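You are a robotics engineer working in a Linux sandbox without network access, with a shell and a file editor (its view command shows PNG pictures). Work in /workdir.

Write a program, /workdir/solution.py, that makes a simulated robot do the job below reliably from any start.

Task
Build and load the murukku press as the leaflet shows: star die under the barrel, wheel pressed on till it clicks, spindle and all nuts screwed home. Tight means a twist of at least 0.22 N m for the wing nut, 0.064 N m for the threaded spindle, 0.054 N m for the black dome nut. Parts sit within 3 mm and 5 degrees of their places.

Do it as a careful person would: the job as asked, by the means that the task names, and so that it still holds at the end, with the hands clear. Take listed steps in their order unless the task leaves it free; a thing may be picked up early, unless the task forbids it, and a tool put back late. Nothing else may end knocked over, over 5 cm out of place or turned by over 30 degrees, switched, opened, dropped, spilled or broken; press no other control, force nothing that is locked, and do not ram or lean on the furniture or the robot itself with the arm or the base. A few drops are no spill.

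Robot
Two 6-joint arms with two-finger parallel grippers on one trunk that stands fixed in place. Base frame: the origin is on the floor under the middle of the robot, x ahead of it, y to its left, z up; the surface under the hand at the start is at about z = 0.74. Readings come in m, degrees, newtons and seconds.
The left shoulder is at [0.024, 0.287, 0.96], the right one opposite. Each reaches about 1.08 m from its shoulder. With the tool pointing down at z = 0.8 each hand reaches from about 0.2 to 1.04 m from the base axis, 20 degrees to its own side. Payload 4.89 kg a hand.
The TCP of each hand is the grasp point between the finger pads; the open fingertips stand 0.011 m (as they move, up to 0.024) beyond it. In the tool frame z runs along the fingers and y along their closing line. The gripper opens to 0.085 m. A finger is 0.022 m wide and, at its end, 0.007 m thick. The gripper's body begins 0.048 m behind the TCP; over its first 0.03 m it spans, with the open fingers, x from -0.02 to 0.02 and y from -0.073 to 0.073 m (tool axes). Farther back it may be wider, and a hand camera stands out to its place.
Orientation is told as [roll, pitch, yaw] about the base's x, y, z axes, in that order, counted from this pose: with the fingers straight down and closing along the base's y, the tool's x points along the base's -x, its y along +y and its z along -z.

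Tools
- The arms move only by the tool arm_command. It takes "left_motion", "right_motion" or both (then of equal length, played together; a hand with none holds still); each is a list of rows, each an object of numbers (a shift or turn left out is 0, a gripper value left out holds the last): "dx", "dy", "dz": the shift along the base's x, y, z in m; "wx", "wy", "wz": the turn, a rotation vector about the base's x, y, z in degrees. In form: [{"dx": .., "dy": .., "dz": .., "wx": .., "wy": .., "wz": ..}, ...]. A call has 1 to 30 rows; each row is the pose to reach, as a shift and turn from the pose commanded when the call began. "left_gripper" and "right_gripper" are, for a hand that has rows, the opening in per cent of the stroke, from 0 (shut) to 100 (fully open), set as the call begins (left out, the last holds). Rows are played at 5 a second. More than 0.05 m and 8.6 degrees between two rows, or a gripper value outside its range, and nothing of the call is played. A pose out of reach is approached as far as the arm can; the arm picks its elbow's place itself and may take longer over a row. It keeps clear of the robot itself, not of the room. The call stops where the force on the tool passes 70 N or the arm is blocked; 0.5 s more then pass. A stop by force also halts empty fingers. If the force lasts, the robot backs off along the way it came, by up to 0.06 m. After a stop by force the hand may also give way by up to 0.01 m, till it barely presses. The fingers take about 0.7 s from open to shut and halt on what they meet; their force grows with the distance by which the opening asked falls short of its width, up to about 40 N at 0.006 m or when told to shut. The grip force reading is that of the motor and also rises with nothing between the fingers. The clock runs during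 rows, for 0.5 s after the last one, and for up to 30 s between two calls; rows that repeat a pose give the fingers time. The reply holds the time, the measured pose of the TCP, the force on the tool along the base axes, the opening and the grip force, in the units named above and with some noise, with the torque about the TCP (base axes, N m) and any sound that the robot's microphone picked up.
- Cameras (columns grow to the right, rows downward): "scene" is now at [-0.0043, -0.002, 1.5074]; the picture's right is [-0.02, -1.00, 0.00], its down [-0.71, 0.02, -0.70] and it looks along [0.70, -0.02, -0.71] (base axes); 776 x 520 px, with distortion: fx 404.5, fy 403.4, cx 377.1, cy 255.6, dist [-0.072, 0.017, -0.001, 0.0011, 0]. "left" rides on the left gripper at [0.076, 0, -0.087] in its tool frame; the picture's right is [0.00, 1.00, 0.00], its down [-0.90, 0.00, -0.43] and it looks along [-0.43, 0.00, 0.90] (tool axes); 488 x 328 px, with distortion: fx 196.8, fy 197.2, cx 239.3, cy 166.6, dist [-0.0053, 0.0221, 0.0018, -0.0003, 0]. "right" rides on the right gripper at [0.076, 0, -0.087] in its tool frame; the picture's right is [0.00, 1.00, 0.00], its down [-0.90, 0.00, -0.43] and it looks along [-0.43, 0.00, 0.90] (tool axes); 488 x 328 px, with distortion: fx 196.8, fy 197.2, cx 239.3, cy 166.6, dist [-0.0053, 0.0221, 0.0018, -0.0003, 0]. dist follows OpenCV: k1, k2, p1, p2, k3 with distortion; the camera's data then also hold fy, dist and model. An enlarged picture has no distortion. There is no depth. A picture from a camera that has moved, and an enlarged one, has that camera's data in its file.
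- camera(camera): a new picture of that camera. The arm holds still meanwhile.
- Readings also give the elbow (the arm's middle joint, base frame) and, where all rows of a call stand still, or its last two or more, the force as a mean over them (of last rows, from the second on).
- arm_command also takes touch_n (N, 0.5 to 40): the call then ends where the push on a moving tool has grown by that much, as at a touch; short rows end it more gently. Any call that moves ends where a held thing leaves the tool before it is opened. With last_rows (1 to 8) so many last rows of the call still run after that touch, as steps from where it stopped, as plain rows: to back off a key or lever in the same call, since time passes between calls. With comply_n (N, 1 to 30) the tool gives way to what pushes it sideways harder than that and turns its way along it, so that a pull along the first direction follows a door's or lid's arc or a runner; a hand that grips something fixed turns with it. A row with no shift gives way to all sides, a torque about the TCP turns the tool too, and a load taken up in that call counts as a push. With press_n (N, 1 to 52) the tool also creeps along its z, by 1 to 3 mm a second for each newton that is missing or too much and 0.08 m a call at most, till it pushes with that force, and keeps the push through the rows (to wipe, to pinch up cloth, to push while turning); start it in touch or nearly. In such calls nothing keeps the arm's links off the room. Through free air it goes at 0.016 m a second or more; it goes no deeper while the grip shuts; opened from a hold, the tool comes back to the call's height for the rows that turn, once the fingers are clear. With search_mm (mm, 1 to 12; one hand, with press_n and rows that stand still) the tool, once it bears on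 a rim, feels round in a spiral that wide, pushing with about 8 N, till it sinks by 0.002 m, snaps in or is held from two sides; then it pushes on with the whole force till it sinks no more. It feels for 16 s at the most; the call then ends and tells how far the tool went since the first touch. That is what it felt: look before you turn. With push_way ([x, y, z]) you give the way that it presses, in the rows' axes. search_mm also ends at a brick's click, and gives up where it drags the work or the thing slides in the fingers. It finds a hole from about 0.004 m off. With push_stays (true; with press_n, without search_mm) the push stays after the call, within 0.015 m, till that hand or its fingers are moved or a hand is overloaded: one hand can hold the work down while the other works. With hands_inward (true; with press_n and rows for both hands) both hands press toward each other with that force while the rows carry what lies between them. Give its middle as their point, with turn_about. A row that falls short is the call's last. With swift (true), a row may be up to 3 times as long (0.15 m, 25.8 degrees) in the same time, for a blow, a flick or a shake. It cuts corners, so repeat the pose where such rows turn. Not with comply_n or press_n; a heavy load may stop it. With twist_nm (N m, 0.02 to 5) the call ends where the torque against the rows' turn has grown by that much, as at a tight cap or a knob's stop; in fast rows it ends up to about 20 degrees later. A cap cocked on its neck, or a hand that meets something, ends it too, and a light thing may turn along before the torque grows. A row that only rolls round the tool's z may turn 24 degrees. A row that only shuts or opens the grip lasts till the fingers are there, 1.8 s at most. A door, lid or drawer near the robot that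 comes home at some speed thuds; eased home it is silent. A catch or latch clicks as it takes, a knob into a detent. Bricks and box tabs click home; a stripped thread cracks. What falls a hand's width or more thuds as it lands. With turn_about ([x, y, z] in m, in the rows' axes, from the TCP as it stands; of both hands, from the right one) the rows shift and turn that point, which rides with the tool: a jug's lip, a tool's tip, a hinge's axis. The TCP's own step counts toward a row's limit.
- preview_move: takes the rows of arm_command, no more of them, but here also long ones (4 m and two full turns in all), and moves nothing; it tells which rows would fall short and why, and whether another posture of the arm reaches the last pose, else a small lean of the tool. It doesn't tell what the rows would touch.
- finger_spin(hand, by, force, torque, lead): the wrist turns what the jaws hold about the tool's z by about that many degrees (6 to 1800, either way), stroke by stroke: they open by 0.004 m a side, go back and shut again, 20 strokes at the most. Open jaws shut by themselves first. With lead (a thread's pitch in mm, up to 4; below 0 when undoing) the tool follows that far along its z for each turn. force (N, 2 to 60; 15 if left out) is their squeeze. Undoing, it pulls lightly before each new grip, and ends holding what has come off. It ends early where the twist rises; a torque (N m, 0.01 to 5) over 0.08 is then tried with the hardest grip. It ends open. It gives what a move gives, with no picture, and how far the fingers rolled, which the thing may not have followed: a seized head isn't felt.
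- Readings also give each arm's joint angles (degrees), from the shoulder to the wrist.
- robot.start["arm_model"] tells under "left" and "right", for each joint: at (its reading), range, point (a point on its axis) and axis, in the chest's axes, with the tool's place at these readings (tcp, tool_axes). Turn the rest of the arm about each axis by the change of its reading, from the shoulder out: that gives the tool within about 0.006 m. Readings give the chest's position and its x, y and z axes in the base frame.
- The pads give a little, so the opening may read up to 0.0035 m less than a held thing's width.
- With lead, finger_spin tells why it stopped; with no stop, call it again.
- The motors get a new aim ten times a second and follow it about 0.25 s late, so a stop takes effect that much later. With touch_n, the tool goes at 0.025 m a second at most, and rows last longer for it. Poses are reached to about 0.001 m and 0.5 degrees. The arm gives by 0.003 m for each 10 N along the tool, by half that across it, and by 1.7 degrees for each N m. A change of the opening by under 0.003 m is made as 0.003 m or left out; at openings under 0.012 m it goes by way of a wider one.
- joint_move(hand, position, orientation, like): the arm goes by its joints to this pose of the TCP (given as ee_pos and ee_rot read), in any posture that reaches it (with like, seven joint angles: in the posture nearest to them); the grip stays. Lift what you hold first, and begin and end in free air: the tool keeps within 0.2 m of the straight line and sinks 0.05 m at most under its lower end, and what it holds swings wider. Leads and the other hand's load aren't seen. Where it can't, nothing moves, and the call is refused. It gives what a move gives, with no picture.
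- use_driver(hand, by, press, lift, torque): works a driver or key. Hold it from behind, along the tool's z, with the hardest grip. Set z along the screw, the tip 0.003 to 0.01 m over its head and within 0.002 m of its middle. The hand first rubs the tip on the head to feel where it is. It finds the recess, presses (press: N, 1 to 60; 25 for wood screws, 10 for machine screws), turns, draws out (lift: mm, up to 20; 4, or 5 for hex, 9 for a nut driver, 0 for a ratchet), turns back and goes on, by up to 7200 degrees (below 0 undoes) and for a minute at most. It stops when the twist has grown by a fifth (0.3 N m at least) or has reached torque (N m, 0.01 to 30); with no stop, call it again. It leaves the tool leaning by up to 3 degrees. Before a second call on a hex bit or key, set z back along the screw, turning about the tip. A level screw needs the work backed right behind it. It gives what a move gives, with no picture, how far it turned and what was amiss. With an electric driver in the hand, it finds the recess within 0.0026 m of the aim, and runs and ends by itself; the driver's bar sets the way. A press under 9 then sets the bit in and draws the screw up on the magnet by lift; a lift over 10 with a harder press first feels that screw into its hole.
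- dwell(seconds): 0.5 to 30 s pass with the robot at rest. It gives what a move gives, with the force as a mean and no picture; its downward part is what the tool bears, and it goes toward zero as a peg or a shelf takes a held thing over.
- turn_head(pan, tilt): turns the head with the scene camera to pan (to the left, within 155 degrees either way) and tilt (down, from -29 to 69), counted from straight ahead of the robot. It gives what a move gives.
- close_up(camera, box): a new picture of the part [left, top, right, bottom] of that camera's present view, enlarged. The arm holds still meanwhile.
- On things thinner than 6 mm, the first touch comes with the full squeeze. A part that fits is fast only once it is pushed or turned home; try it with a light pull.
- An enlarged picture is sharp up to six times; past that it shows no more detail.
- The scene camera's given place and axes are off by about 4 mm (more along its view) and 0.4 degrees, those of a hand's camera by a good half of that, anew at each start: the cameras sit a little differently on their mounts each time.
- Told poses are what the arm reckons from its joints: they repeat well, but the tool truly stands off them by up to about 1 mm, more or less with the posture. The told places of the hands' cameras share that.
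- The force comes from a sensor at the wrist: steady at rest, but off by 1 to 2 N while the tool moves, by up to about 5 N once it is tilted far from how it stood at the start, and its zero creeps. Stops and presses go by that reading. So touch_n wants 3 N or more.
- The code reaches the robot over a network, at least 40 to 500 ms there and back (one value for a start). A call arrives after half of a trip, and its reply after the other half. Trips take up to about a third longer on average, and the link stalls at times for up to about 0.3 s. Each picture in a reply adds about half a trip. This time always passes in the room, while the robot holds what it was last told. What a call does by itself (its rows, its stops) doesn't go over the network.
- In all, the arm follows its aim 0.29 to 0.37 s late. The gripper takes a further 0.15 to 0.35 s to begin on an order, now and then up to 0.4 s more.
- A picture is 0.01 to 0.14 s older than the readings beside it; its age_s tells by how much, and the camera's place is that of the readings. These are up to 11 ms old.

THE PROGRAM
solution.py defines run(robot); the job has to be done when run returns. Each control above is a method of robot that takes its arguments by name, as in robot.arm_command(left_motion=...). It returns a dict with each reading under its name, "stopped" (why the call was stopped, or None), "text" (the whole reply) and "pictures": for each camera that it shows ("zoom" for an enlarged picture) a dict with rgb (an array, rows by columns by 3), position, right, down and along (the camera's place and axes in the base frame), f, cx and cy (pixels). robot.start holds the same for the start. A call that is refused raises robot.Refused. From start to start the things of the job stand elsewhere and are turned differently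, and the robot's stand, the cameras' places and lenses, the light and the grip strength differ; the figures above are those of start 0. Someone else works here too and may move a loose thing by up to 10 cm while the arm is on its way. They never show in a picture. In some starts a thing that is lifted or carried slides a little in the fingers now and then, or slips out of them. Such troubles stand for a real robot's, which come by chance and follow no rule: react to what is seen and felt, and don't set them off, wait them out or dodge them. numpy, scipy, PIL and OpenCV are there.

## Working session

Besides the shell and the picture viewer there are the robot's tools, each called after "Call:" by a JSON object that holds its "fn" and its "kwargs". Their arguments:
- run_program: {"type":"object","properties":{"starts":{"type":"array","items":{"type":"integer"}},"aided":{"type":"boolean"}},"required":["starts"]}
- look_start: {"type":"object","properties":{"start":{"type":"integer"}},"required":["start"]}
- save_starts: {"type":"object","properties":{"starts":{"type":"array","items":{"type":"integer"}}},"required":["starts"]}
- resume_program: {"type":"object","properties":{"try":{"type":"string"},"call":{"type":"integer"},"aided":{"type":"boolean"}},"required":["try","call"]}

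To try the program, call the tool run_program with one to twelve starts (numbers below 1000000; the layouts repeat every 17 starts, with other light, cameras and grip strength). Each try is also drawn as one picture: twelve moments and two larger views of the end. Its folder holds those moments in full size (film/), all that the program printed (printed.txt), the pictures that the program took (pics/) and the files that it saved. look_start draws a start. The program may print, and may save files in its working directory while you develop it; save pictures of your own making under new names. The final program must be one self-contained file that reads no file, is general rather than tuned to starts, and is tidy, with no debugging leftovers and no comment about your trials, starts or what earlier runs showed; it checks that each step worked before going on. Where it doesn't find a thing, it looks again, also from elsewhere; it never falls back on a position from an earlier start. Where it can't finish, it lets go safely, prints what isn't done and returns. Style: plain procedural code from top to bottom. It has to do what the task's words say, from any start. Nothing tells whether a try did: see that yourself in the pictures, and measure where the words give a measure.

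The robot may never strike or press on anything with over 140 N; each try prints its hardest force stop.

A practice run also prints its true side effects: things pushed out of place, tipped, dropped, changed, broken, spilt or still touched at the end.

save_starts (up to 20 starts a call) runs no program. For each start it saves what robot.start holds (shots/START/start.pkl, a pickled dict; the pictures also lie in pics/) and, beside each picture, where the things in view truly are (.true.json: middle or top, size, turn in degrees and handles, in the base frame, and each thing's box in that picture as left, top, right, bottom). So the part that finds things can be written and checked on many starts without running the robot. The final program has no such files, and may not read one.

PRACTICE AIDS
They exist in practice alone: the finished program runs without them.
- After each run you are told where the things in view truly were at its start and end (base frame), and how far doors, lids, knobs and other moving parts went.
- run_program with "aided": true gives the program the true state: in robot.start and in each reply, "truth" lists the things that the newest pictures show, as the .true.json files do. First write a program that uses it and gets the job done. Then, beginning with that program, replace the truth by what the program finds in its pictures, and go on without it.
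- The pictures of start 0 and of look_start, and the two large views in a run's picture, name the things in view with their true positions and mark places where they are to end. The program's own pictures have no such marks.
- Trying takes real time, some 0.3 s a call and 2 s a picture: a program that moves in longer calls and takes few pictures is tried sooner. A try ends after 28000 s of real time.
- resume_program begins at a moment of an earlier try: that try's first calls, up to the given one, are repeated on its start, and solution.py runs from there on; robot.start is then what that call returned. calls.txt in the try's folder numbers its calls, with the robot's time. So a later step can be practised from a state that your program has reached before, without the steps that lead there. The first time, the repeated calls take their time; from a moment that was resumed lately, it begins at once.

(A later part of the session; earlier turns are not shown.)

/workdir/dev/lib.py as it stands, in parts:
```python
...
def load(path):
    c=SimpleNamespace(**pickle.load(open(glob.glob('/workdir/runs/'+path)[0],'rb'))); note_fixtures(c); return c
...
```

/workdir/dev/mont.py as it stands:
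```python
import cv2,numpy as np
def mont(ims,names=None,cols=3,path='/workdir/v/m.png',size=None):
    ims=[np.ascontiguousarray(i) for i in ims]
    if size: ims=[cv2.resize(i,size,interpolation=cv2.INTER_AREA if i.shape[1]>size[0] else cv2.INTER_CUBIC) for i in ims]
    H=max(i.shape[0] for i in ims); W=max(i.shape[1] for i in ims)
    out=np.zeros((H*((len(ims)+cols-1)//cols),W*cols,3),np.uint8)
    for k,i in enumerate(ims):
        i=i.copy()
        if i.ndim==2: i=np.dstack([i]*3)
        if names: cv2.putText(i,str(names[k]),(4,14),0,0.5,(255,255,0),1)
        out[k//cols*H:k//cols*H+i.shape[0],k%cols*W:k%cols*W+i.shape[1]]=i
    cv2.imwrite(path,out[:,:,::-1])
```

Call:
{"fn": "run_program", "kwargs": {"starts": [2,4,6], "aided": true}}

```text
start 2: the program ran to its end; ended at 2184 s after 815 calls; force stops 0; side effects: murukku pillar0 was dropped, not set down; murukku barrel was dropped, not set down; murukku spindle was dropped, not set down; murukku bridge was dropped, not set down; murukku dough was dropped, not set down; picture: runs/030_start2/film.png
truly, at the start (base frame, m): catch pan middle [0.578, 0.239, 0.767], turned 36.0 degrees; brass star die middle [0.64, -0.073, 0.758], turned -142.0 degrees; spare steel die middle [0.559, 0.082, 0.758], turned -38.0 degrees; spare steel die middle [0.608, -0.294, 0.758], turned 113.0 degrees; brass barrel middle [0.684, 0.365, 0.783], turned -107.0 degrees; dough log middle [0.772, 0.415, 0.759], turned 178.0 degrees; piston middle [0.884, -0.042, 0.764], turned 160.0 degrees; green bridge bar middle [0.715, 0.245, 0.773], turned -90.0 degrees; pillar sleeve middle [0.815, -0.26, 0.794], turned -90.0 degrees; thick washer middle [0.735, -0.26, 0.763], turned -90.0 degrees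; pillar sleeve middle [0.815, -0.315, 0.794], turned -90.0 degrees; thick washer middle [0.735, -0.315, 0.763], turned -90.0 degrees; wing nut middle [0.556, -0.223, 0.76], turned 57.0 degrees; wing nut middle [0.864, -0.293, 0.76], turned 152.0 degrees; threaded spindle middle [0.775, -0.299, 0.763], turned -90.0 degrees; red hand wheel middle [0.715, -0.474, 0.761], turned -159.0 degrees
truly, at the end (base frame, m): catch pan middle [0.751, -0.049, 0.775], turned -90.0 degrees; brass star die middle [0.755, -0.049, 0.81], turned -175.0 degrees; spare steel die middle [0.756, 0.066, 0.766], turned -88.0 degrees; spare steel die middle [0.755, -0.166, 0.766], turned 117.0 degrees; brass barrel middle [0.756, -0.049, 0.838], turned -128.0 degrees; dough log middle [0.756, -0.049, 0.825], turned 41.0 degrees; piston middle [0.756, -0.049, 0.861], turned 174.0 degrees; green bridge bar middle [0.755, -0.05, 0.899], turned -91.0 degrees; pillar sleeve middle [0.755, -0.108, 0.846], turned -111.0 degrees; thick washer middle [0.755, 0.009, 0.901], turned -93.0 degrees; pillar sleeve middle [0.755, 0.008, 0.846], turned -87.0 degrees; thick washer middle [0.755, -0.107, 0.901], turned -101.0 degrees; wing nut middle [0.63, -0.001, 0.762], turned 4.0 degrees; wing nut middle [0.755, 0.008, 0.919], turned -175.0 degrees; threaded spindle middle [0.668, -0.042, 0.779], turned -107.0 degrees; red hand wheel middle [0.715, -0.474, 0.761], turned -159.0 degrees
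FAILED wing nut there is no way to take the wing nut
FAILED spindle there is no way to take the spindle

start 4: the program ran to its end; ended at 1786 s after 560 calls; force stops 0; side effects: murukku pillar0 was dropped, not set down; murukku pillar1 was dropped, not set down; murukku star die was dropped, not set down; murukku bridge was dropped, not set down; picture: runs/030_start4/film.png
truly, at the start (base frame, m): catch pan middle [0.719, 0.427, 0.767], turned -82.0 degrees; brass star die middle [0.922, 0.29, 0.758], turned 3.0 degrees; spare steel die middle [0.729, 0.138, 0.758], turned 18.0 degrees; spare steel die middle [0.655, -0.194, 0.758], turned -131.0 degrees; brass barrel middle [0.864, 0.419, 0.783], turned 50.0 degrees; dough log middle [0.726, 0.047, 0.77], turned -68.0 degrees; piston middle [0.984, 0.005, 0.764], turned -25.0 degrees; green bridge bar middle [0.815, 0.295, 0.773], turned -90.0 degrees; pillar sleeve middle [0.915, -0.21, 0.794], turned -90.0 degrees; thick washer middle [0.835, -0.21, 0.763], turned -90.0 degrees; pillar sleeve middle [0.915, -0.265, 0.794], turned -90.0 degrees; thick washer middle [0.835, -0.265, 0.763], turned -90.0 degrees; wing nut middle [0.665, 0.052, 0.76], turned -152.0 degrees; wing nut middle [0.677, -0.047, 0.76], turned 133.0 degrees; threaded spindle middle [0.743, -0.192, 0.765], turned 138.0 degrees; red hand wheel middle [0.757, -0.332, 0.761], turned 147.0 degrees
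truly, at the end (base frame, m): catch pan middle [0.851, 0.002, 0.775], turned -89.0 degrees; brass star die middle [0.855, 0.0, 0.81], turned 28.0 degrees; spare steel die middle [0.831, 0.119, 0.77], turned 76.0 degrees; spare steel die middle [0.855, -0.116, 0.766], turned -131.0 degrees; brass barrel middle [0.854, 0.0, 0.838], turned 52.0 degrees; dough log middle [0.856, 0.001, 0.825], turned -124.0 degrees; piston middle [0.854, 0.0, 0.861], turned -17.0 degrees; green bridge bar middle [0.714, 0.081, 0.763], turned -70.0 degrees; pillar sleeve middle [0.855, 0.058, 0.846], turned -107.0 degrees; thick washer middle [0.835, -0.21, 0.763], turned -90.0 degrees; pillar sleeve middle [0.854, -0.058, 0.846], turned -120.0 degrees; thick washer middle [0.835, -0.265, 0.763], turned -90.0 degrees; wing nut middle [0.665, 0.052, 0.76], turned -152.0 degrees; wing nut middle [0.677, -0.047, 0.76], turned 133.0 degrees; threaded spindle middle [0.742, -0.193, 0.765], turned -137.0 degrees; red hand wheel middle [0.757, -0.332, 0.761], turned 147.0 degrees
FAILED steel die the steel die isn't to be found
FAILED bridge there is no way to take the bridge

start 6: the program ran to its end; ended at 411 s after 175 calls; force stops 0; side effects: murukku barrel on the floor; picture: runs/030_start6/film.png
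truly, at the start (base frame, m): catch pan middle [0.714, 0.341, 0.767], turned 113.0 degrees; brass star die middle [0.946, 0.16, 0.758], turned 89.0 degrees; spare steel die middle [0.651, -0.05, 0.758], turned -136.0 degrees; spare steel die middle [0.706, -0.478, 0.758], turned -96.0 degrees; brass barrel middle [0.938, 0.376, 0.783], turned 35.0 degrees; dough log middle [0.877, 0.259, 0.77], turned 89.0 degrees; piston middle [0.873, 0.152, 0.77], turned -7.0 degrees; green bridge bar middle [0.815, 0.245, 0.773], turned -90.0 degrees; pillar sleeve middle [0.915, -0.26, 0.794], turned -90.0 degrees; thick washer middle [0.835, -0.26, 0.763], turned -90.0 degrees; pillar sleeve middle [0.915, -0.315, 0.794], turned -90.0 degrees; thick washer middle [0.835, -0.315, 0.763], turned -90.0 degrees; wing nut middle [0.749, -0.006, 0.76], turned -43.0 degrees; wing nut middle [0.69, -0.17, 0.76], turned 172.0 degrees; threaded spindle middle [0.949, -0.459, 0.763], turned 101.0 degrees; red hand wheel middle [0.694, -0.36, 0.761], turned -100.0 degrees
truly, at the end (base frame, m): catch pan middle [0.852, -0.048, 0.775], turned -90.0 degrees; brass star die middle [0.855, -0.05, 0.81], turned 76.0 degrees; spare steel die middle [0.855, 0.067, 0.766], turned -90.0 degrees; spare steel die middle [0.855, -0.165, 0.766], turned -67.0 degrees; brass barrel middle [0.858, 1.018, 0.025], turned 53.0 degrees; dough log middle [0.877, 0.259, 0.77], turned 89.0 degrees; piston middle [0.873, 0.152, 0.77], turned -7.0 degrees; green bridge bar middle [0.815, 0.245, 0.773], turned -90.0 degrees; pillar sleeve middle [0.915, -0.26, 0.794], turned -90.0 degrees; thick washer middle [0.835, -0.26, 0.763], turned -90.0 degrees; pillar sleeve middle [0.915, -0.315, 0.794], turned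 -90.0 degrees; thick washer middle [0.835, -0.315, 0.763], turned -90.0 degrees; wing nut middle [0.749, -0.006, 0.76], turned -43.0 degrees; wing nut middle [0.69, -0.17, 0.76], turned 172.0 degrees; threaded spindle middle [0.949, -0.459, 0.763], turned 101.0 degrees; red hand wheel middle [0.694, -0.36, 0.761], turned -100.0 degrees
FAILED barrel a pose is out of reach
^^^^^^^^^^^^^^^^^^^^
  File "solution.py", line 879, in travel
    raise Trouble("a pose is out of reach")
<run_path>.Trouble: a pose is out of reach
```

```bash
cd /workdir; for s in 2 4 6; do echo "#### $s"; W=190 dev/lg 030_start$s | grep -E "=====|INJECT|FAILED|TROUBLE|press |setdown|put_aside|locate inspect" | awk '/locate inspect/{last=$0;next} {if(last&&($0~/setdown|TROUBLE|FAILED/))print last; last=""; print}' | cut -c1-190; done
```

```text
#### 2
[40|58s] ===== catch pan
[65|142s] ===== steel die
[76|167s] INJECT steel die [ 0.4 114.9 75.6] tilt 0.2 dir 178 yaw 0
[83|180s] ===== steel die
[95|208s] INJECT steel die [ 0.4 -115. 45.9] tilt 0.1 dir -3 yaw -0
[102|220s] ===== star die
[114|251s] INJECT star die [-42.3 -8.7 121.1] tilt 0.2 dir 0 yaw -0
[121|261s] TROUBLE the star die isn't seen to sit right
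[159|355s] ===== barrel
[170|380s] INJECT barrel [ -9.1 63.6 219. ] tilt 0.2 dir -76 yaw -0
[177|390s] TROUBLE the barrel isn't seen to sit right
[204|468s] press [-8. 64. 74.] tilt 0.1 dir -61 yaw -0
[229|546s] ===== dough
[233|552s] locate inspect dough [ 20. 481.3 7.2] tilt 90.1 dir -92 yaw 178 share 0.71 moved 0.9mm 0.2deg 0.2s
[233|552s] setdown plan dough left 2.87 [ 18.5 443.8 19.1] tilt 134.9 dir 88 yaw 88 -> [-145.8 85. 37.6] tilt 135.0 dir -60 yaw 120 part [-140. 75. 0.] tilt 0.0 dir 103 yaw -150
[254|609s] INJECT dough [-38. 20. 151.7] tilt 0.3 dir -39 yaw -0
[261|617s] TROUBLE the dough isn't seen to sit right
[299|701s] ===== piston
[310|724s] INJECT piston [ 26.1 -0.7 151.4] tilt 5.1 dir 2 yaw 12
[317|733s] TROUBLE the piston isn't seen to sit right
[356|810s] ===== sleeve
[367|830s] INJECT sleeve [ 15. -9. 155.2] tilt 0.2 dir -31 yaw 0
[374|839s] TROUBLE the sleeve isn't seen to sit right
[378|843s] locate inspect sleeve [ 2.2 86.7 7. ] tilt 90.1 dir -96 yaw 174 share 0.38 moved 5.1mm 0.1deg 0.1s
[378|843s] TROUBLE there is no way to take the sleeve
[399|913s] ===== sleeve
[403|918s] locate inspect sleeve [38.4 42.9 7.9] tilt 90.0 dir 179 yaw 89 share 0.55 moved 0.4mm 0.3deg 0.1s
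[403|918s] TROUBLE there is no way to take the sleeve
[425|1002s] locate inspect sleeve [-49.3 21.8 29.9] tilt 104.0 dir 137 yaw 32 share 0.70 moved 0.8mm 0.1deg 0.1s
[425|1002s] setdown plan sleeve right 4.42 [-76.2 33.2 34.8] tilt 135.8 dir 91 yaw 164 -> [-185. -30. 59.3] tilt 130.0 dir -0 yaw -180 part [-170. -30. 0.] tilt 0.0 dir 103 yaw -0
[446|1072s] INJECT sleeve [-75. -45.4 122.7] tilt 0.1 dir 40 yaw 0
[453|1081s] TROUBLE the sleeve isn't seen to sit right
[481|1140s] press [-48. -76. 2.] tilt 0.1 dir -61 yaw -0
[485|1145s] press [ 76. 52. 178.] tilt 0.1 dir -61 yaw -0
[489|1162s] press [-44. -56. 50.] tilt 0.1 dir -61 yaw -0
[539|1325s] locate inspect sleeve [ -81.6 -139.8 4. ] tilt 89.2 dir 85 yaw 175 share 0.65 moved 43.2mm 89.3deg 1.2s
[539|1325s] setdown plan sleeve right 5.03 [ -78. -106.6 30.3] tilt 139.9 dir 90 yaw -90 -> [-156.5 -23. 50.2] tilt 129.1 dir -124 yaw -114 part [-170. -45. 0.] tilt 0.0 dir 103 yaw 150
[570|1412s] ===== bridge
[582|1439s] INJECT bridge [ -8. 61.5 195. ] tilt 0.2 dir 179 yaw -0
[589|1450s] TROUBLE the bridge isn't seen to sit right
[593|1454s] locate inspect bridge [ 4.9 -3.3 -1. ] tilt 0.1 dir -61 yaw 6 share 0.00 moved 4.4mm 0.0deg 0.1s
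[593|1454s] TROUBLE there is no way to take the bridge
[632|1584s] ===== washer
[644|1609s] INJECT washer [ -0.6 57.9 194.8] tilt 0.1 dir 77 yaw 0
[651|1618s] ===== washer
[663|1640s] INJECT washer [ 0.2 -58.3 195.1] tilt 0.2 dir 20 yaw -0
[670|1648s] ===== wing nut
[674|1652s] locate inspect wing nut [-206.8 -167.2 8.3] tilt 89.2 dir -34 yaw 56 share 0.77 moved 13.0mm 89.1deg 2.1s
[674|1652s] setdown plan wing nut right 3.58 [-181.9 -183.7 21.8] tilt 120.8 dir 147 yaw 146 -> [-211.3 -353.5 30.1] tilt 150.0 dir -30 yaw 150 part [-200. -360. 0.] tilt 0.0 dir 103 yaw 60
[695|1700s] INJECT wing nut [-24.3 57.7 168.6] tilt 0.2 dir -71 yaw -175
[698|1705s] TROUBLE the arm was stopped on its way (injected)
[721|1752s] locate inspect wing nut [-124.7 48.8 20.4] tilt 179.9 dir 119 yaw 5 share 0.70 moved 0.9mm 0.0deg 0.1s
[721|1752s] TROUBLE there is no way to take the wing nut
[725|1787s] locate inspect wing nut [ 104.5 -251.5 7.9] tilt 89.7 dir 61 yaw 151 share 0.68 moved 11.8mm 89.8deg 3.8s
[725|1787s] setdown plan wing nut right 5.62 [ 113.9 -234. 27.1] tilt 155.3 dir -118 yaw 61 -> [-140. -379.1 20. ] tilt 115.0 dir 90 yaw 90 part [-140. -360. -0.] tilt 0.0 dir 103 yaw 180
[756|1862s] ===== wing nut
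[760|1866s] locate inspect wing nut [-124.8 49. 20.4] tilt 179.9 dir 119 yaw 5 share 0.72 moved 0.5mm 0.0deg 0.2s
[760|1866s] TROUBLE there is no way to take the wing nut
[764|1899s] locate inspect wing nut [-124.6 48.8 20.3] tilt 179.9 dir 119 yaw 5 share 0.72 moved 0.5mm 0.0deg 0.1s
[764|1899s] TROUBLE there is no way to take the wing nut
[768|1932s] locate inspect wing nut [-124.6 48.9 20.1] tilt 179.9 dir 119 yaw 5 share 0.71 moved 0.4mm 0.0deg 0.1s
[768|1932s] TROUBLE there is no way to take the wing nut
[772|1965s] locate inspect wing nut [-124.6 49. 20.3] tilt 179.9 dir 119 yaw 4 share 0.70 moved 0.4mm 0.0deg 0.1s
[772|1965s] TROUBLE there is no way to take the wing nut
[772|1965s] FAILED wing nut there is no way to take the wing nut
[772|1965s] ===== spindle
[776|2000s] locate inspect spindle [ 23.3 -296.8 5.6] tilt 82.6 dir 87 yaw 177 share 0.56 moved 1.3mm 0.4deg 0.1s
[776|2000s] setdown plan spindle right 2.79 [ 27.7 -224.9 32.2] tilt 147.4 dir -94 yaw -93 -> [-188.4 285.5 32.3] tilt 147.1 dir -40 yaw -40 part [-133.2 239. 5.5] tilt 82.9 dir 140 yaw -130
[798|2069s] INJECT spindle [-25.3 -0.5 170.4] tilt 0.4 dir 99 yaw 155
[801|2073s] TROUBLE the arm was stopped on its way (injected)
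[805|2078s] locate inspect spindle [ 49.4 -14.1 29.2] tilt 103.9 dir 174 yaw -96 share 0.58 moved 81.3mm 100.0deg 4.3s
[805|2078s] TROUBLE there is no way to take the spindle
[809|2114s] locate inspect spindle [48.4 4.9 29.2] tilt 103.9 dir -174 yaw -83 share 0.43 moved 60.6mm 89.0deg 4.3s
[809|2114s] TROUBLE there is no way to take the spindle
[813|2148s] locate inspect spindle [47. 11.9 30.1] tilt 103.9 dir -168 yaw -78 share 0.64 moved 61.6mm 83.6deg 4.6s
[813|2148s] TROUBLE there is no way to take the spindle
[813|2148s] FAILED spindle there is no way to take the spindle
#### 4
[40|64s] ===== catch pan
[48|123s] locate inspect dough [-128.9 47.5 0.3] tilt 0.1 dir -43 yaw -0 share 0.93 moved 0.0mm 0.0deg 0.2s
[48|123s] setdown plan dough right 0.00 [-128.8 47.5 42.6] tilt 179.9 dir 137 yaw -150 -> [-200. 225. 42.4] tilt 180.0 dir -9 yaw -150 part [-200. 225. 0.] tilt 0.0 dir 171 yaw -0
[85|214s] ===== steel die
[89|221s] locate inspect die [-125.7 138.4 0. ] tilt 0.1 dir -43 yaw -0 share 0.63 moved 0.4mm 0.0deg 0.2s
[102|254s] TROUBLE the steel die isn't seen to sit right
[129|350s] press [-12. 124. 6.] tilt 0.1 dir -43 yaw -0
[134|364s] press [-28. 112. 42.] tilt 0.1 dir -43 yaw -0
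[138|386s] press [-36. 100. 78.] tilt 0.1 dir -43 yaw -0
[195|571s] ===== steel die
[219|651s] press [-12. 124. 6.] tilt 0.1 dir -43 yaw -0
[224|666s] press [-28. 112. 42.] tilt 0.1 dir -43 yaw -0
[228|688s] press [-36. 100. 78.] tilt 0.1 dir -43 yaw -0
[232|708s] locate inspect die [-42.7 102.6 73.8] tilt 96.1 dir 169 yaw 47 share 0.27 moved 2.0mm 0.8deg 0.1s
[265|802s] TROUBLE the steel die isn't to be found
[265|802s] FAILED steel die the steel die isn't to be found
[265|802s] ===== star die
[277|863s] INJECT star die [-17.9 9. 211. ] tilt 0.1 dir 131 yaw -0
[284|875s] TROUBLE the star die isn't seen to sit right
[315|961s] press [-20. 8. 70.] tilt 0.1 dir -43 yaw -0
[340|1029s] ===== barrel
[351|1059s] INJECT barrel [ 0.1 -0.7 99.1] tilt 0.1 dir 144 yaw -0
[358|1069s] ===== dough
[369|1100s] INJECT dough [-36.4 40.1 152. ] tilt 0.3 dir -36 yaw -0
[376|1109s] TROUBLE the dough isn't seen to sit right
[415|1212s] ===== piston
[419|1217s] locate inspect piston [122. 5.6 -4.8] tilt 21.2 dir 0 yaw 0 share 0.82 moved 7.6mm 21.1deg 2.4s
[419|1217s] setdown plan piston left 2.98 [127.6 16.8 40.5] tilt 142.6 dir -63 yaw 147 -> [-136.2 26.2 44.2] tilt 130.0 dir -45 yaw 135 part [-125. 15. 0.] tilt 0.0 dir 171 yaw -0
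[440|1281s] INJECT piston [ -1.2 0.2 151.7] tilt 0.3 dir 6 yaw -0
[447|1291s] ===== sleeve
[459|1331s] INJECT sleeve [ 0.5 58. 194.8] tilt 0.0 dir -33 yaw 0
[466|1341s] ===== sleeve
[477|1368s] INJECT sleeve [ 0.7 -57.4 195. ] tilt 0.2 dir -86 yaw 0
[484|1380s] ===== bridge
[496|1411s] INJECT bridge [ -7.7 58.3 194.5] tilt 0.2 dir -157 yaw -0
[503|1423s] TROUBLE the bridge isn't seen to sit right
[507|1428s] locate inspect bridge [ 5.6 4.1 -0.5] tilt 0.1 dir -43 yaw 133 share 0.40 moved 1.3mm 0.0deg 0.1s
[507|1428s] TROUBLE there is no way to take the bridge
[538|1598s] press [-28. -68. 42.] tilt 0.1 dir -43 yaw -0
[542|1604s] press [-24. 60. 54.] tilt 0.1 dir -43 yaw -0
[546|1640s] press [ 0. -0. 2.] tilt 0.1 dir -43 yaw -0
[554|1713s] locate inspect bridge [-2.3 -0.3 1. ] tilt 0.1 dir -43 yaw -0 share 0.52 moved 2.7mm 0.0deg 0.1s
[554|1713s] TROUBLE there is no way to take the bridge
[558|1749s] locate inspect bridge [ 0.3 -0.3 0.5] tilt 0.1 dir -43 yaw -0 share 0.48 moved 3.4mm 0.0deg 0.1s
[558|1749s] TROUBLE there is no way to take the bridge
[558|1749s] FAILED bridge there is no way to take the bridge
#### 6
[40|56s] ===== catch pan
[65|143s] ===== steel die
[77|171s] INJECT steel die [ -21.7 -162.1 44.8] tilt 0.3 dir -160 yaw -1
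[84|184s] TROUBLE the steel die isn't seen to sit right
[123|282s] ===== steel die
[135|325s] INJECT steel die [ -0.1 -115. 75.9] tilt 0.2 dir -145 yaw -45
[142|338s] ===== star die
[154|369s] INJECT star die [ -2.7 1.3 101.4] tilt 0.5 dir 104 yaw -15
[161|379s] ===== barrel
[172|407s] INJECT barrel [ -9.9 38.6 218.6] tilt 0.3 dir -157 yaw 0
[175|411s] TROUBLE a pose is out of reach
[175|411s] TROUBLE a pose is out of reach
[175|411s] TROUBLE a pose is out of reach
[175|411s] TROUBLE a pose is out of reach
[175|411s] FAILED barrel a pose is out of reach
```

```bash
cd /workdir; cat dev/fm.py; ls runs/030_start2/ | grep -E "fit_0(72|80|81)" ; python3 dev/fm.py 030_start2 'fit_0721*inspect' 'fit_0805*inspect' | tail -1; ls runs/030_start4 | grep -E "fit_0(10[0-9]|13[0-9]|50[0-9])"
```

```text
"fm.py run pattern... : montage of fit pictures"
import sys,glob,cv2,numpy as np
sys.path.insert(0,'/workdir/dev'); from mont import mont
r=glob.glob(f'/workdir/runs/{sys.argv[1]}*')[0]; ims=[];names=[]
for p in sys.argv[2:]:
    for f in sorted(glob.glob(f'{r}/fit_*{p}*')+glob.glob(f'{r}/film/{p}*')+glob.glob(f'{r}/pics/{p}*png')):
        im=cv2.imread(f)[:,:,::-1]
        if 'fit_' in f:
            for k in range(im.shape[1]//488): ims.append(im[:,k*488:k*488+488]); names.append(f.split('/')[-1][4:-4])
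        else: ims.append(im); names.append(f.split('/')[-1])
mont(ims,names,cols=min(len(ims),3 if len(ims)<10 else 4),size=(488,327) if len(ims)<10 else (400,268)); print(len(ims))
fit_0721_133_inspect_wingnut.jpg
fit_0721_134_inspect_wingnut.jpg
fit_0725_135_inspect_wingnut.jpg
fit_0727_136_pick_wingnut.jpg
fit_0805_154_inspect_spindle.jpg
fit_0809_155_inspect_spindle.jpg
fit_0813_156_inspect_spindle.jpg
fit_0102_026_seated_die.jpg
fit_0106_027_inspect_die.jpg
fit_0106_028_inspect_die.jpg
fit_0106_029_inspect_die.jpg
fit_0134_030_inspect_die.jpg
fit_0134_031_inspect_die.jpg
fit_0134_032_inspect_die.jpg
fit_0138_033_inspect_die.jpg
fit_0138_034_inspect_die.jpg
fit_0138_035_inspect_die.jpg
fit_0503_094_seated_bridge.jpg
fit_0507_095_inspect_bridge.jpg
fit_0507_096_inspect_bridge.jpg
fit_0507_097_inspect_bridge.jpg
fit_0507_098_inspect_bridge.jpgTraceback (most recent call last):
  File "/workdir/dev/fm.py", line 11, in <module>
    mont(ims,names,cols=min(len(ims),3 if len(ims)<10 else 4),size=(488,327) if len(ims)<10 else (400,268)); print(len(ims))
    ~~~~^^^^^^^^^^^^^^^^^^^^^^^^^^^^^^^^^^^^^^^^^^^^^^^^^^^^^^^^^^^^^^^^^^^^^^^^^^^^^^^^^^^^^^^^^^^^^^^^^^^
  File "/workdir/dev/mont.py", line 5, in mont
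    H=max(i.shape[0] for i in ims); W=max(i.shape[1] for i in ims)
ValueError: max() iterable argument is empty
```

```bash
cd /workdir; python3 dev/fm.py 030_start2 0721_134 0805_154 0813_156; cp v/m.png v/m2.png; python3 dev/fm.py 030_start4 0102_026 0106_029 0134_032 0503_094; W=210 dev/lg 030_start4 | awk -F'[][|]' '$2>=89 && $2<=138'
```

```text
6
8
[89|221s] locate inspect die [-125.8 138.4 0.2] tilt 0.2 dir 89 yaw -0 share 0.66 moved 1.9mm 0.3deg 0.3s
[89|221s] locate inspect die [-125.7 138.4 0. ] tilt 0.1 dir -43 yaw -0 share 0.63 moved 0.4mm 0.0deg 0.2s
[89|221s] plan left 0.70 [-125.7 138.4 25.6] tilt 179.9 dir 137 yaw 154 -> [ 0. 115.5 33.3] tilt 180.0 dir -9 yaw -135
[91|231s] locate pick die [-125.7 138.2 0.3] tilt 0.1 dir -46 yaw -71 share 0.59 moved 0.2mm 0.0deg 0.2s
[92|231s] > arm l 12 {'touch_n': 5} [-126.5 137.9 25.2] [ 0. -0.1 -25.6] F [-0.6 0. 0.9] T [ 0.01 -0.1 0.03] w 69.9 0.0 
[93|235s] > arm l 1 {'gripper': 0.0} [-126.4 138. 25.4] [ 0.1 -0.1 -25.6] F [-0.4 -0.4 0.5] T [ 0.06 -0.08 0.02] w 55.6 30.5 
[96|239s] > arm l 16 {} [ -5.3 115.9 190.7] [ 0.1 0. 43. ] F [-0.4 0.4 0.3] T [-0.06 -0.07 0.03] w 17.2 2.0 heard: thud stopped in row 16 (left hand): the held thing left the tool
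[97|244s] > arm l 1 {'gripper': 73.515} [ -5.4 116.1 190.6] [ 0.2 0. 43. ] F [-0.4 0.4 0.2] T [-0.05 -0.06 0.03] w 62.8 0.0 
[102|254s] locate seated die [ 2.2 115.1 3.4] tilt 0.5 dir -59 yaw 0 share 0.29 moved 5.1mm 0.5deg 0.2s
[102|254s] seated? steel die share 0.29 colour 0.51 brass 0.00 [ 2.26 -0.46 -4.53] 0.4
[102|254s] TROUBLE the steel die isn't seen to sit right
[106|259s] locate inspect die [ 2.4 116.3 -2.1] tilt 1.7 dir -16 yaw -0 share 0.33 moved 3.4mm 1.6deg 0.3s
[106|259s] locate inspect die [ 1.2 117.2 0.3] tilt 8.5 dir 21 yaw -0 share 0.39 moved 7.8mm 10.6deg 16.7s
[106|259s] locate inspect die [ 2.9 115.9 12.4] tilt 172.3 dir -172 yaw -0 share 0.39 moved 1.9mm 1.9deg 0.1s
[129|350s] press [-12. 124. 6.] tilt 0.1 dir -43 yaw -0
[134|364s] locate inspect die [-21.5 119.1 2.3] tilt 2.0 dir 10 yaw -0 share 0.39 moved 10.9mm 1.9deg 0.3s
[134|364s] locate inspect die [-26. 119.6 30.2] tilt 161.0 dir -7 yaw 1 share 0.39 moved 31.8mm 159.9deg 16.0s
[134|364s] locate inspect die [-21.7 119.9 17.6] tilt 18.7 dir 176 yaw 1 share 0.40 moved 1.5mm 1.2deg 0.2s
[134|364s] press [-28. 112. 42.] tilt 0.1 dir -43 yaw -0
[138|386s] locate inspect die [-19.2 120.2 2.6] tilt 1.7 dir -9 yaw -0 share 0.42 moved 12.2mm 1.6deg 0.3s
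[138|386s] locate inspect die [-27.2 119.3 26.1] tilt 17.5 dir -167 yaw -1 share 0.41 moved 12.0mm 17.1deg 16.4s
[138|386s] locate inspect die [-28.1 119.3 35.6] tilt 162.4 dir 6 yaw -1 share 0.39 moved 3.4mm 2.1deg 0.1s
[138|386s] press [-36. 100. 78.] tilt 0.1 dir -43 yaw -0
```

View /workdir/v/m.png

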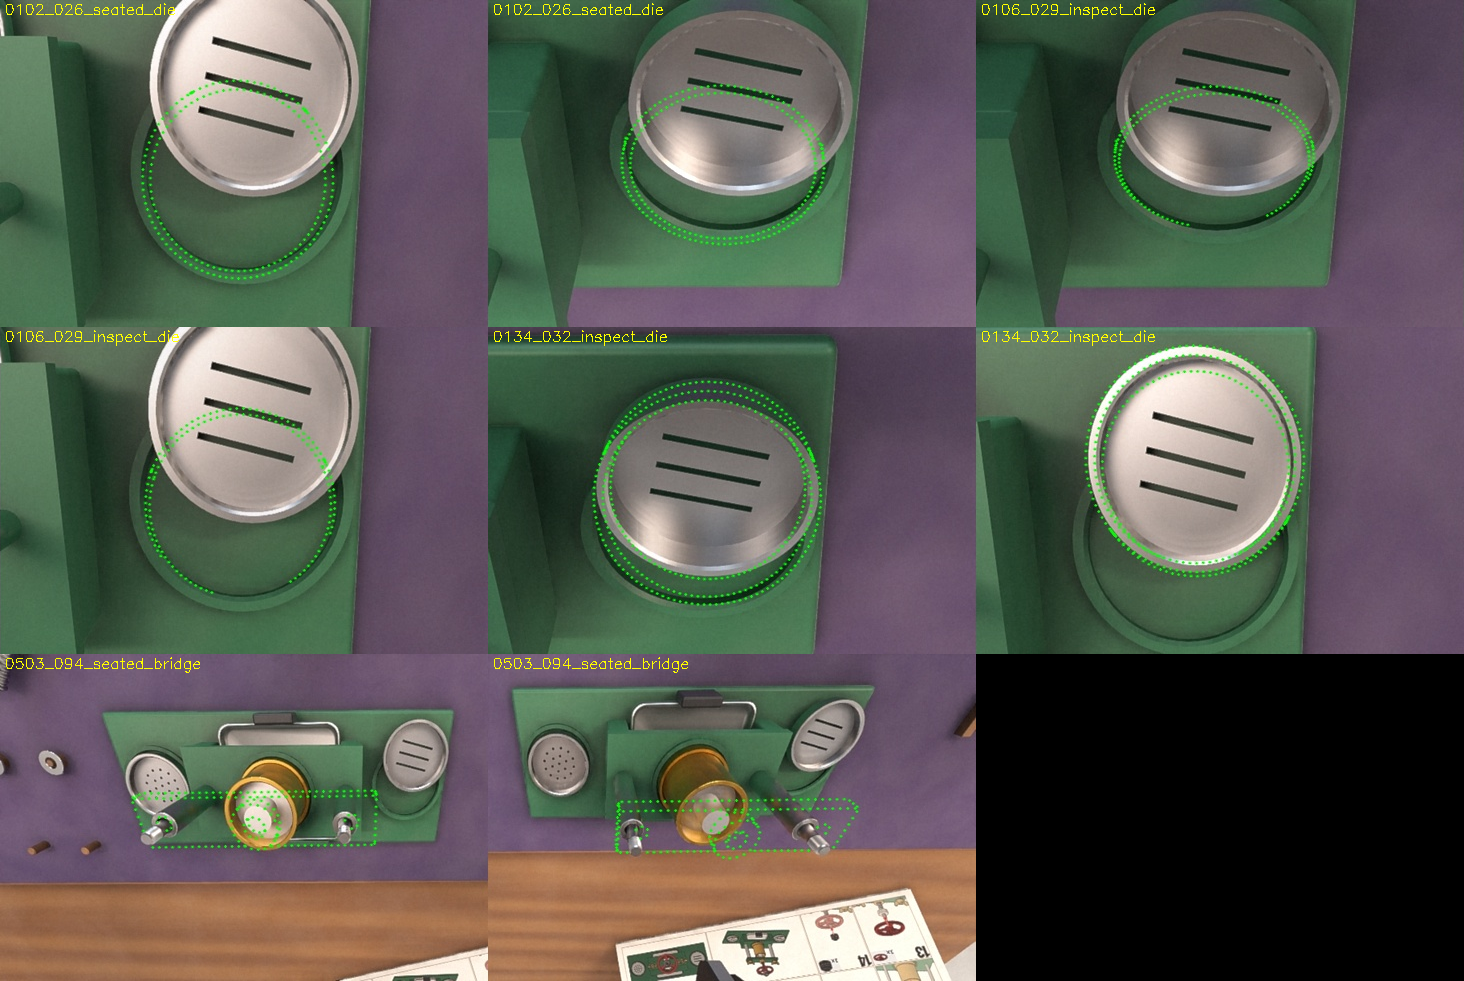

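View /workdir/v/m2.png

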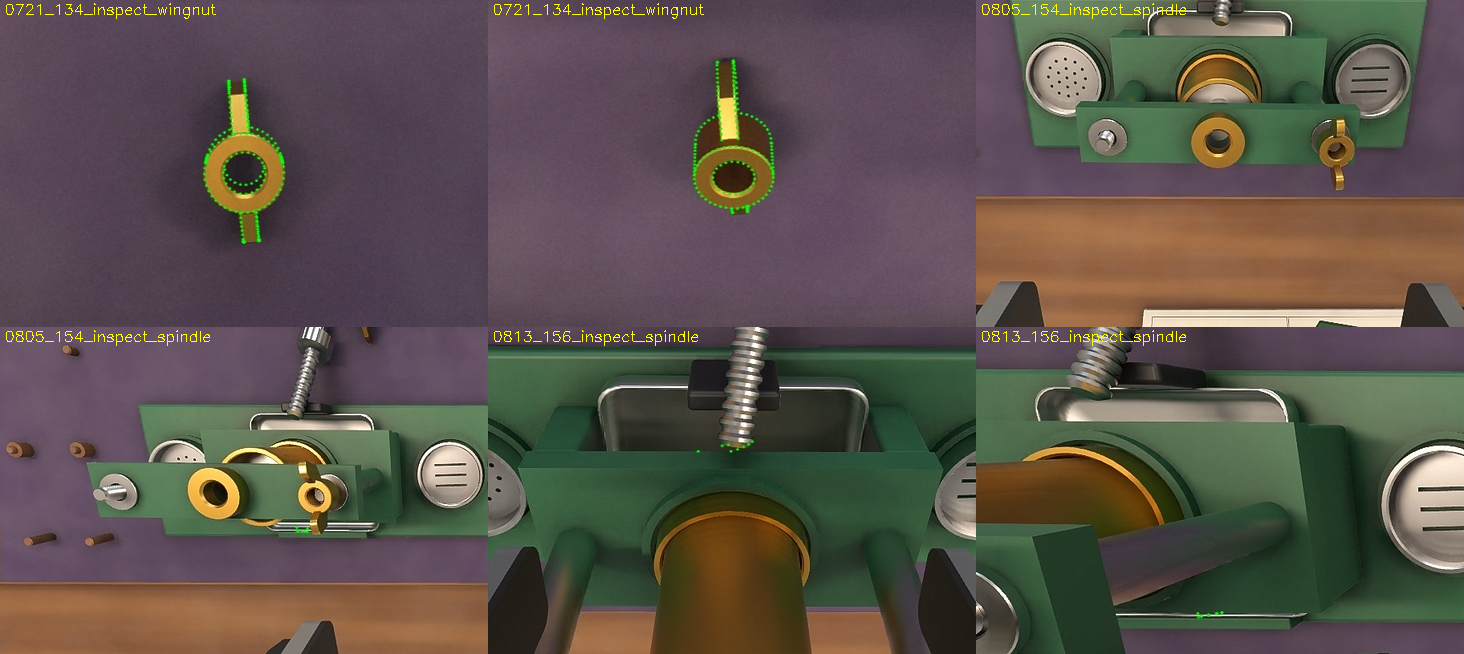

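```bash
cd /workdir; W=170 dev/lg 030_start4 | awk -F'[][|]' '$2>=500 && $2<=546' | grep -v "> arm"; ls runs/030_start4/pics | awk -F_ '$1>=512 && $1<=535' | grep png | tr '\n' ' '; cat dev/pairs.py; cat dev/lib.py; python3 - <<'E'
import pickle
t=pickle.load(open('/workdir/runs/030_start4/truth.pkl','rb'))
ks=[k for k in t if k>503][:12]
for k in ks:
    for x in t[k]:
        if 'bridge' in x.get('name',''): print(k,x); break
    else: continue
    break
E
```

```text
[503|1423s] locate seated bridge [ -4.4 4.6 131.7] tilt 1.2 dir 8 yaw 0 share 0.28 moved 7.7mm 1.2deg 0.1s
[503|1423s] seated? bridge share 0.28 colour 0.28 brass 0.10 [-4.22 4.58 -4.34] 1.1
[503|1423s] TROUBLE the bridge isn't seen to sit right
[507|1428s] locate inspect bridge [5.4 5.2 0. ] tilt 0.2 dir 3 yaw 133 share 0.45 moved 7.6mm 0.2deg 1.2s
[507|1428s] locate inspect bridge [-10.5 -19.5 136.9] tilt 74.6 dir 89 yaw 171 share 0.38 moved 22.9mm 78.7deg 108.5s
[507|1428s] locate inspect bridge [ -8.5 -1.6 139.2] tilt 105.2 dir -91 yaw 171 share 0.33 moved 5.1mm 0.2deg 0.1s
[507|1428s] locate inspect bridge [ 5.6 4.1 -0.5] tilt 0.1 dir -43 yaw 133 share 0.40 moved 1.3mm 0.0deg 0.1s
[507|1428s] TROUBLE there is no way to take the bridge
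[511|1465s] locate inspect bridge [ 6.6 4. -0. ] tilt 0.2 dir -28 yaw 175 share 0.41 moved 1.0mm 0.1deg 1.2s
[511|1465s] locate inspect bridge [ 6.7 23.1 78.2] tilt 96.1 dir -91 yaw -5 share 0.47 moved 75.3mm 92.0deg 68.0s
[511|1465s] locate inspect bridge [ 7.4 3.8 72.7] tilt 83.4 dir 88 yaw -6 share 0.36 moved 4.2mm 0.9deg 0.1s
[529|1550s] locate inspect bridge [-139.8 82.2 -1.1] tilt 2.5 dir -144 yaw 20 share 0.32 moved 2.3mm 2.6deg 1.3s
[529|1550s] locate inspect bridge [-127.9 73.5 46.6] tilt 131.4 dir -160 yaw -110 share 0.37 moved 44.2mm 130.0deg 114.6s
[529|1550s] locate inspect bridge [-146.9 71.1 31.6] tilt 48.6 dir 20 yaw -110 share 0.34 moved 4.9mm 0.0deg 0.1s
[538|1598s] press [-28. -68. 42.] tilt 0.1 dir -43 yaw -0
[542|1604s] locate inspect bridge [-18.5 -78.2 -2.1] tilt 0.4 dir 133 yaw 18 share 0.33 moved 14.2mm 0.5deg 1.4s
[542|1604s] locate inspect bridge [-43.4 -61.4 44.4] tilt 155.8 dir -89 yaw 0 share 0.51 moved 21.2mm 151.7deg 98.3s
[542|1604s] locate inspect bridge [-43.3 -68.3 26.5] tilt 24.4 dir 91 yaw 0 share 0.40 moved 3.0mm 0.2deg 0.1s
[542|1604s] press [-24. 60. 54.] tilt 0.1 dir -43 yaw -0
[546|1640s] locate inspect bridge [-18.4 69. -0.8] tilt 0.8 dir -55 yaw 169 share 0.33 moved 10.7mm 0.6deg 1.1s
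[546|1640s] locate inspect bridge [-34.3 49.3 67.3] tilt 99.8 dir 46 yaw -35 share 0.34 moved 28.7mm 102.7deg 83.9s
[546|1640s] locate inspect bridge [-22.1 64.2 67.1] tilt 80.3 dir -134 yaw -35 share 0.23 moved 4.7mm 0.7deg 0.1s
[546|1640s] press [ 0. -0. 2.] tilt 0.1 dir -43 yaw -0
512_zoom.png 514_zoom.png 516_zoom.png 518_zoom.png 521_zoom.png 529_zoom.png 531_zoom.png 534_zoom.png exec(open('/workdir/dev/lib.py').read())
import re,os
from PIL import Image
def pic(run,n):
    calls=[int(l.split()[0]) for l in open(f'runs/{run}/calls.txt') if 'close_up' in l]; files=sorted(glob.glob(f'runs/{run}/pics/*_zoom.png'),key=lambda f:int(os.path.basename(f).split('_')[0]))
    f=files[calls.index(n)-len(calls)]
    j=json.load(open(f[:-3]+'json')); j['rgb']=np.array(Image.open(f).convert('RGB')); return j
def pairs(run,off=0):
    st=sorted(glob.glob(f'runs/{run}/state_*.pkl'))[0]; c=SimpleNamespace(**pickle.load(open(st,'rb'))); last=None; hand='left'; w=0
    for l in open(f'runs/{run}/log.txt'):
        m=re.search(r'> arm ([lr]) .* w ([\d.]+)',l)
        if m: hand={'l':'left','r':'right'}[m[1]]; w=float(m[2])*MM
        m=re.match(r'\[(\d+)\|.*locate in_fingers (.*?) \[(.*?)\] tilt (\S+) dir (\S+) yaw (\S+)',l)
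        if m:
            n=int(m[1])+off; name=m[2].replace('die','steel die') if m[2]=='die' else m[2]
            p=np.array(m[3].split(),float); tilt,d,yaw=map(float,m.groups()[3:6])
            z=(turn(Z,d)@turn(Y,tilt))[:3,2]; h=turn(Z,yaw)[:3,0]; side=np.cross(Z,h); x=unit(np.cross(side,z)); x*=np.sign(x@h)
            T=shift(*p*MM); T[:3,:3]=np.c_[x,np.cross(z,x),z]
            v=make_view(pic(run,n),c.lens[hand]); tool=v['eye']@inverse(CAMERA@c.lens[hand]); v['blocks']=gripper_blocks(tool,w)
            prev=last; last=(name,v,c.base@T,tool,n)
        if ' slid ' in l and prev and prev[0]==last[0]: yield prev,last,l
def offset(before,after,shape,pose,point):
    scale=max(0.3*MM/pixel_size(before,point),1)
    mask=cv2.dilate(covered(before,[(shape,pose)]),disc(before,point,2*MM))>cv2.dilate(covered(before,before['blocks']),disc(before,point,3*MM))
    k=after['f']/before['f']; M=np.c_[np.eye(2)*k,after['centre']-k*before['centre']]
    after=after|{'tone':cv2.warpAffine(after['tone'],M,before['rgb'].shape[1::-1],flags=cv2.WARP_INVERSE_MAP|cv2.INTER_LINEAR,borderMode=cv2.BORDER_REPLICATE)}
    a,b=edge_field(before,scale),edge_field(after,scale)
    a*=cv2.resize(mask.astype(np.float32),a.shape[1::-1])[...,None]
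    R=15; s=cv2.matchTemplate(np.pad(b,((R,R),(R,R),(0,0))),a,cv2.TM_CCORR)/np.sum(a*a)
    i=np.unravel_index(s.argmax(),s.shape)
    return (np.array(i[::-1])-R)*scale*pixel_size(before,point)/MM,s.max(),s[R,R]
if __name__=='__main__':
  for run,off in (('018_start3',0),('018_start5',0),('018_start7',0),('026_start3',int(sys.argv[1]) if len(sys.argv)>1 else 0)):
    for A,B,l in pairs(run,off):
        o,m,z=offset(A[1],B[1],KINDS[A[0]].shape,A[2],A[3][:3,3])
        print(run,A[0],A[4],o.round(1),f'{m:.2f} {z:.2f}',l.split('slid')[1].strip()[:28])
import sys,glob,pickle,json,time
sys.path.insert(0,'/workdir/dev')
from mont import mont
for _f in sorted(glob.glob('/workdir/src/*.py')): exec(compile(open(_f).read(),_f,'exec'))
np.set_printoptions(precision=4,suppress=True,linewidth=170)
def draw(view,shape,pose,img=None,col=(0,255,0),spacing=5,k=1):
    if img is None:
        img=view['rgb'].copy()
        if k!=1: img=cv2.resize(img,None,fx=k,fy=k,interpolation=cv2.INTER_CUBIC)
    _,px,_=outline_in(view,shape,pose,spacing)
    for u,v in (px+0.5)*k-0.5: cv2.circle(img,(int(round(u*8)),int(round(v*8))),6,col,-1,cv2.LINE_AA,3)
    return img
def rect(view,T,x0,x1,y0,y1,res=0.1,grid=5):
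    xs=np.arange(x0,x1,res); ys=np.arange(y1,y0,-res)
    P=np.stack(np.broadcast_arrays(xs[None,:],ys[:,None],0*xs[None,:]),-1)*MM
    im=sample(view['rgb'],project(view,apply(T,P))).copy()
    ov=im.copy()
    for x in range(int(np.ceil(x0/grid))*grid,int(x1),grid):
        u=int((x-x0)/res); cv2.line(ov,(u,0),(u,im.shape[0]),(0,255,255),1); cv2.putText(im,str(x),(u+1,im.shape[0]-3),0,0.35,(255,255,0),1); cv2.putText(ov,str(x),(u+1,im.shape[0]-3),0,0.35,(255,255,0),1)
    for y in range(int(np.ceil(y0/grid))*grid,int(y1),grid):
        v=int((y1-y)/res); cv2.line(ov,(0,v),(im.shape[1],v),(0,255,255),1); cv2.putText(im,str(y),(1,v-2),0,0.35,(255,255,0),1); cv2.putText(ov,str(y),(1,v-2),0,0.35,(255,255,0),1)
    return cv2.addWeighted(im,0.7,ov,0.3,0)
from scipy.spatial import cKDTree
def measure(fn,p0,items,free=None,reaches=(5,4,3,2,2,2),spread=[2,2,2,2,2,5],damp=1.0):
    "items: list of [views,pose]; joint fit of dims and poses"
    p=dict(p0); free=free or list(p)
    for reach in reaches:
        S=fn(**p); V=[fn(**dict(p,**{k:p[k]+0.02})) for k in free]; n=len(free)
        A=np.eye(n)*damp; b=np.zeros(n); keep=[]
        for it in items:
            Ap=np.diag(np.r_[np.zeros(n),1/np.array(spread,float)**2]); bp=np.zeros(n+6)
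            for v in it[0]:
                pts,px,nr=outline_in(v,S,it[1],4)
                if len(pts)<8: continue
                miss,clear=nearest_edges(v,px,nr,reach); J=[]
                for s in V:
                    q,qx,_=outline_in(v,s,it[1],4); dd,i=cKDTree(q).query(pts); j=np.sum((qx[i]-px)*nr,1)/0.02
                    j[dd>0.06*MM]=0; J.append(j)
                for e in np.eye(6): J.append(np.sum((project(v,apply(it[1]@nudge(0.01*e),pts))-px)*nr,1)/0.01)
                J=np.array(J).T; w=clear/(1+(miss/(0.5*reach))**2)**2/reach**2
                Ap+=J.T@(J*w[:,None]); bp+=J.T@(w*miss)
            D=np.linalg.inv(Ap[n:,n:]); A+=Ap[:n,:n]-Ap[:n,n:]@D@Ap[n:,:n]; b+=bp[:n]-Ap[:n,n:]@D@bp[n:]; keep.append((D,Ap,bp))
        x=np.linalg.solve(A,b)
        for k,dx in zip(free,x): p[k]+=dx
        for it,(D,Ap,bp) in zip(items,keep): it[1]=it[1]@nudge(D@(bp[n:]-Ap[n:,:n]@x))
    print({k:round(float(v),2) for k,v in p.items()}); return p
DATA={0:'006_start0',**{s:f'007_start{s}' for s in (1,2,3,4,5,7,8,10)}}
def data(s): return pickle.load(open(f'/workdir/runs/{DATA[s]}/data.pkl','rb'))
def L(*a): print(*a)
def load(path):
    c=SimpleNamespace(**pickle.load(open(glob.glob('/workdir/runs/'+path)[0],'rb'))); note_fixtures(c); return c
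def rel(c,T):
    R=inverse(c.base)@T
    return f"{(R[:3,3]*1000).round(1)} tilt {angle(R[:3,2],Z):.1f} dir {heading(R[:3,2]):.0f} yaw {heading(R[:3,0]):.0f}"
TN={'catch pan':'catch pan','brass star die':'star die','spare steel die':'steel die','brass barrel':'barrel','dough log':'dough','piston':'piston','green bridge bar':'bridge','pillar sleeve':'sleeve','thick washer':'washer','wing nut':'wing nut','threaded spindle':'spindle','red hand wheel':'wheel','black dome nut':'dome nut'}
def truths(run):
    out=[]
    for n,T in pickle.load(open(f'/workdir/runs/{run}/truth.pkl','rb')).items():
        for t in (T['things'] if isinstance(T,dict) else T):
            if t['name'] in TN and not any(np.linalg.norm(np.array(t['centre'])-o[1])<0.004 for o in out): out.append((TN[t['name']],np.array(t['centre']),t))
    return out
def rec(run): return pickle.load(open(f'/workdir/runs/{run}/rec.pkl','rb'))
def reviews(vs): return [make_view({'rgb':v['rgb'],'f':v['f'],'cx':v['centre'][0],'cy':v['centre'][1],'position':v['eye'][:3,3],'right':v['eye'][:3,0],'down':v['eye'][:3,1],'along':v['eye'][:3,2]},blocks=v['blocks']) for v in vs]
NEW=(6,9,11,12,13,14,15,16)
def dset(s):
    d=pickle.load(open(f'/workdir/dev/set/{s}.pkl','rb')); c=SimpleNamespace(base=d['base'],leaflet=d['leaflet'],things=[],mistaken=[],failed=[],held=None); note_fixtures(c); return c,d
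504 {'name': 'green bridge bar', 'centre': [0.714, 0.081, 0.763], 'size': [0.146, 0.03, 0.022], 'yaw': -70.0, 'tilt': 180, 'foot_top_z': [0.752, 0.774]}
```

```bash
cd /workdir; for r in runs/0{18,24,27,28,29,30}_start*; do n=$(grep -c "=====" $r/log.txt); echo "## $r steps $n"; awk '/=====/{s=$3" "$4} /INJECT/{inj=1;next} /left the tool/{ if(!inj){match($0,/\} \[[^]]*\]/); print "   ",s,substr($0,RSTART+2,RLENGTH-2)} } /TROUBLE.*slid/{print "    (slid)",s} {inj=0}' $r/log.txt; done
```

```text
## runs/018_start3 steps 12
    washer  [-141.6   91.7   62.8]
## runs/018_start5 steps 3
## runs/018_start7 steps 3
## runs/024_start11 steps 0
## runs/024_start12 steps 0
## runs/024_start13 steps 0
## runs/024_start14 steps 0
## runs/024_start15 steps 0
## runs/024_start16 steps 0
## runs/024_start6 steps 0
## runs/024_start9 steps 0
## runs/027_start0 steps 15
    star die [-208.4  -18.3  147. ]
    star die 
    (slid) barrel 
## runs/027_start5 steps 3
    steel die [  1.1 115.5  72.1]
    steel die 
## runs/027_start7 steps 17
    dough  [-11.  346.7 224.9]
    dough  
## runs/028_start18 steps 6
## runs/028_start22 steps 6
## runs/028_start26 steps 6
## runs/028_start28 steps 6
## runs/029_start35 steps 3
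    steel die [  0.9 115.4 141.7]
    steel die 
## runs/029_start39 steps 17
## runs/029_start43 steps 17
    (slid) catch pan
    star die [-122.2   17.8  146.1]
    star die 
    star die [-101.8   13.8  146.2]
    star die 
    wing nut [-111.4   84.8  123.6]
    wing nut 
    wing nut [-115.5   59.1  197.3]
    wing nut 
## runs/029_start45 steps 17
    steel die [-182.2    5.6  101.4]
    steel die 
    washer  [ -16.  -223.2  103. ]
    washer  
    washer  [ -18.8 -182.1  112.2]
    washer  
    (slid) spindle 
## runs/030_start2 steps 15
## runs/030_start4 steps 10
    steel die [ -5.3 115.9 190.7]
## runs/030_start6 steps 5
```

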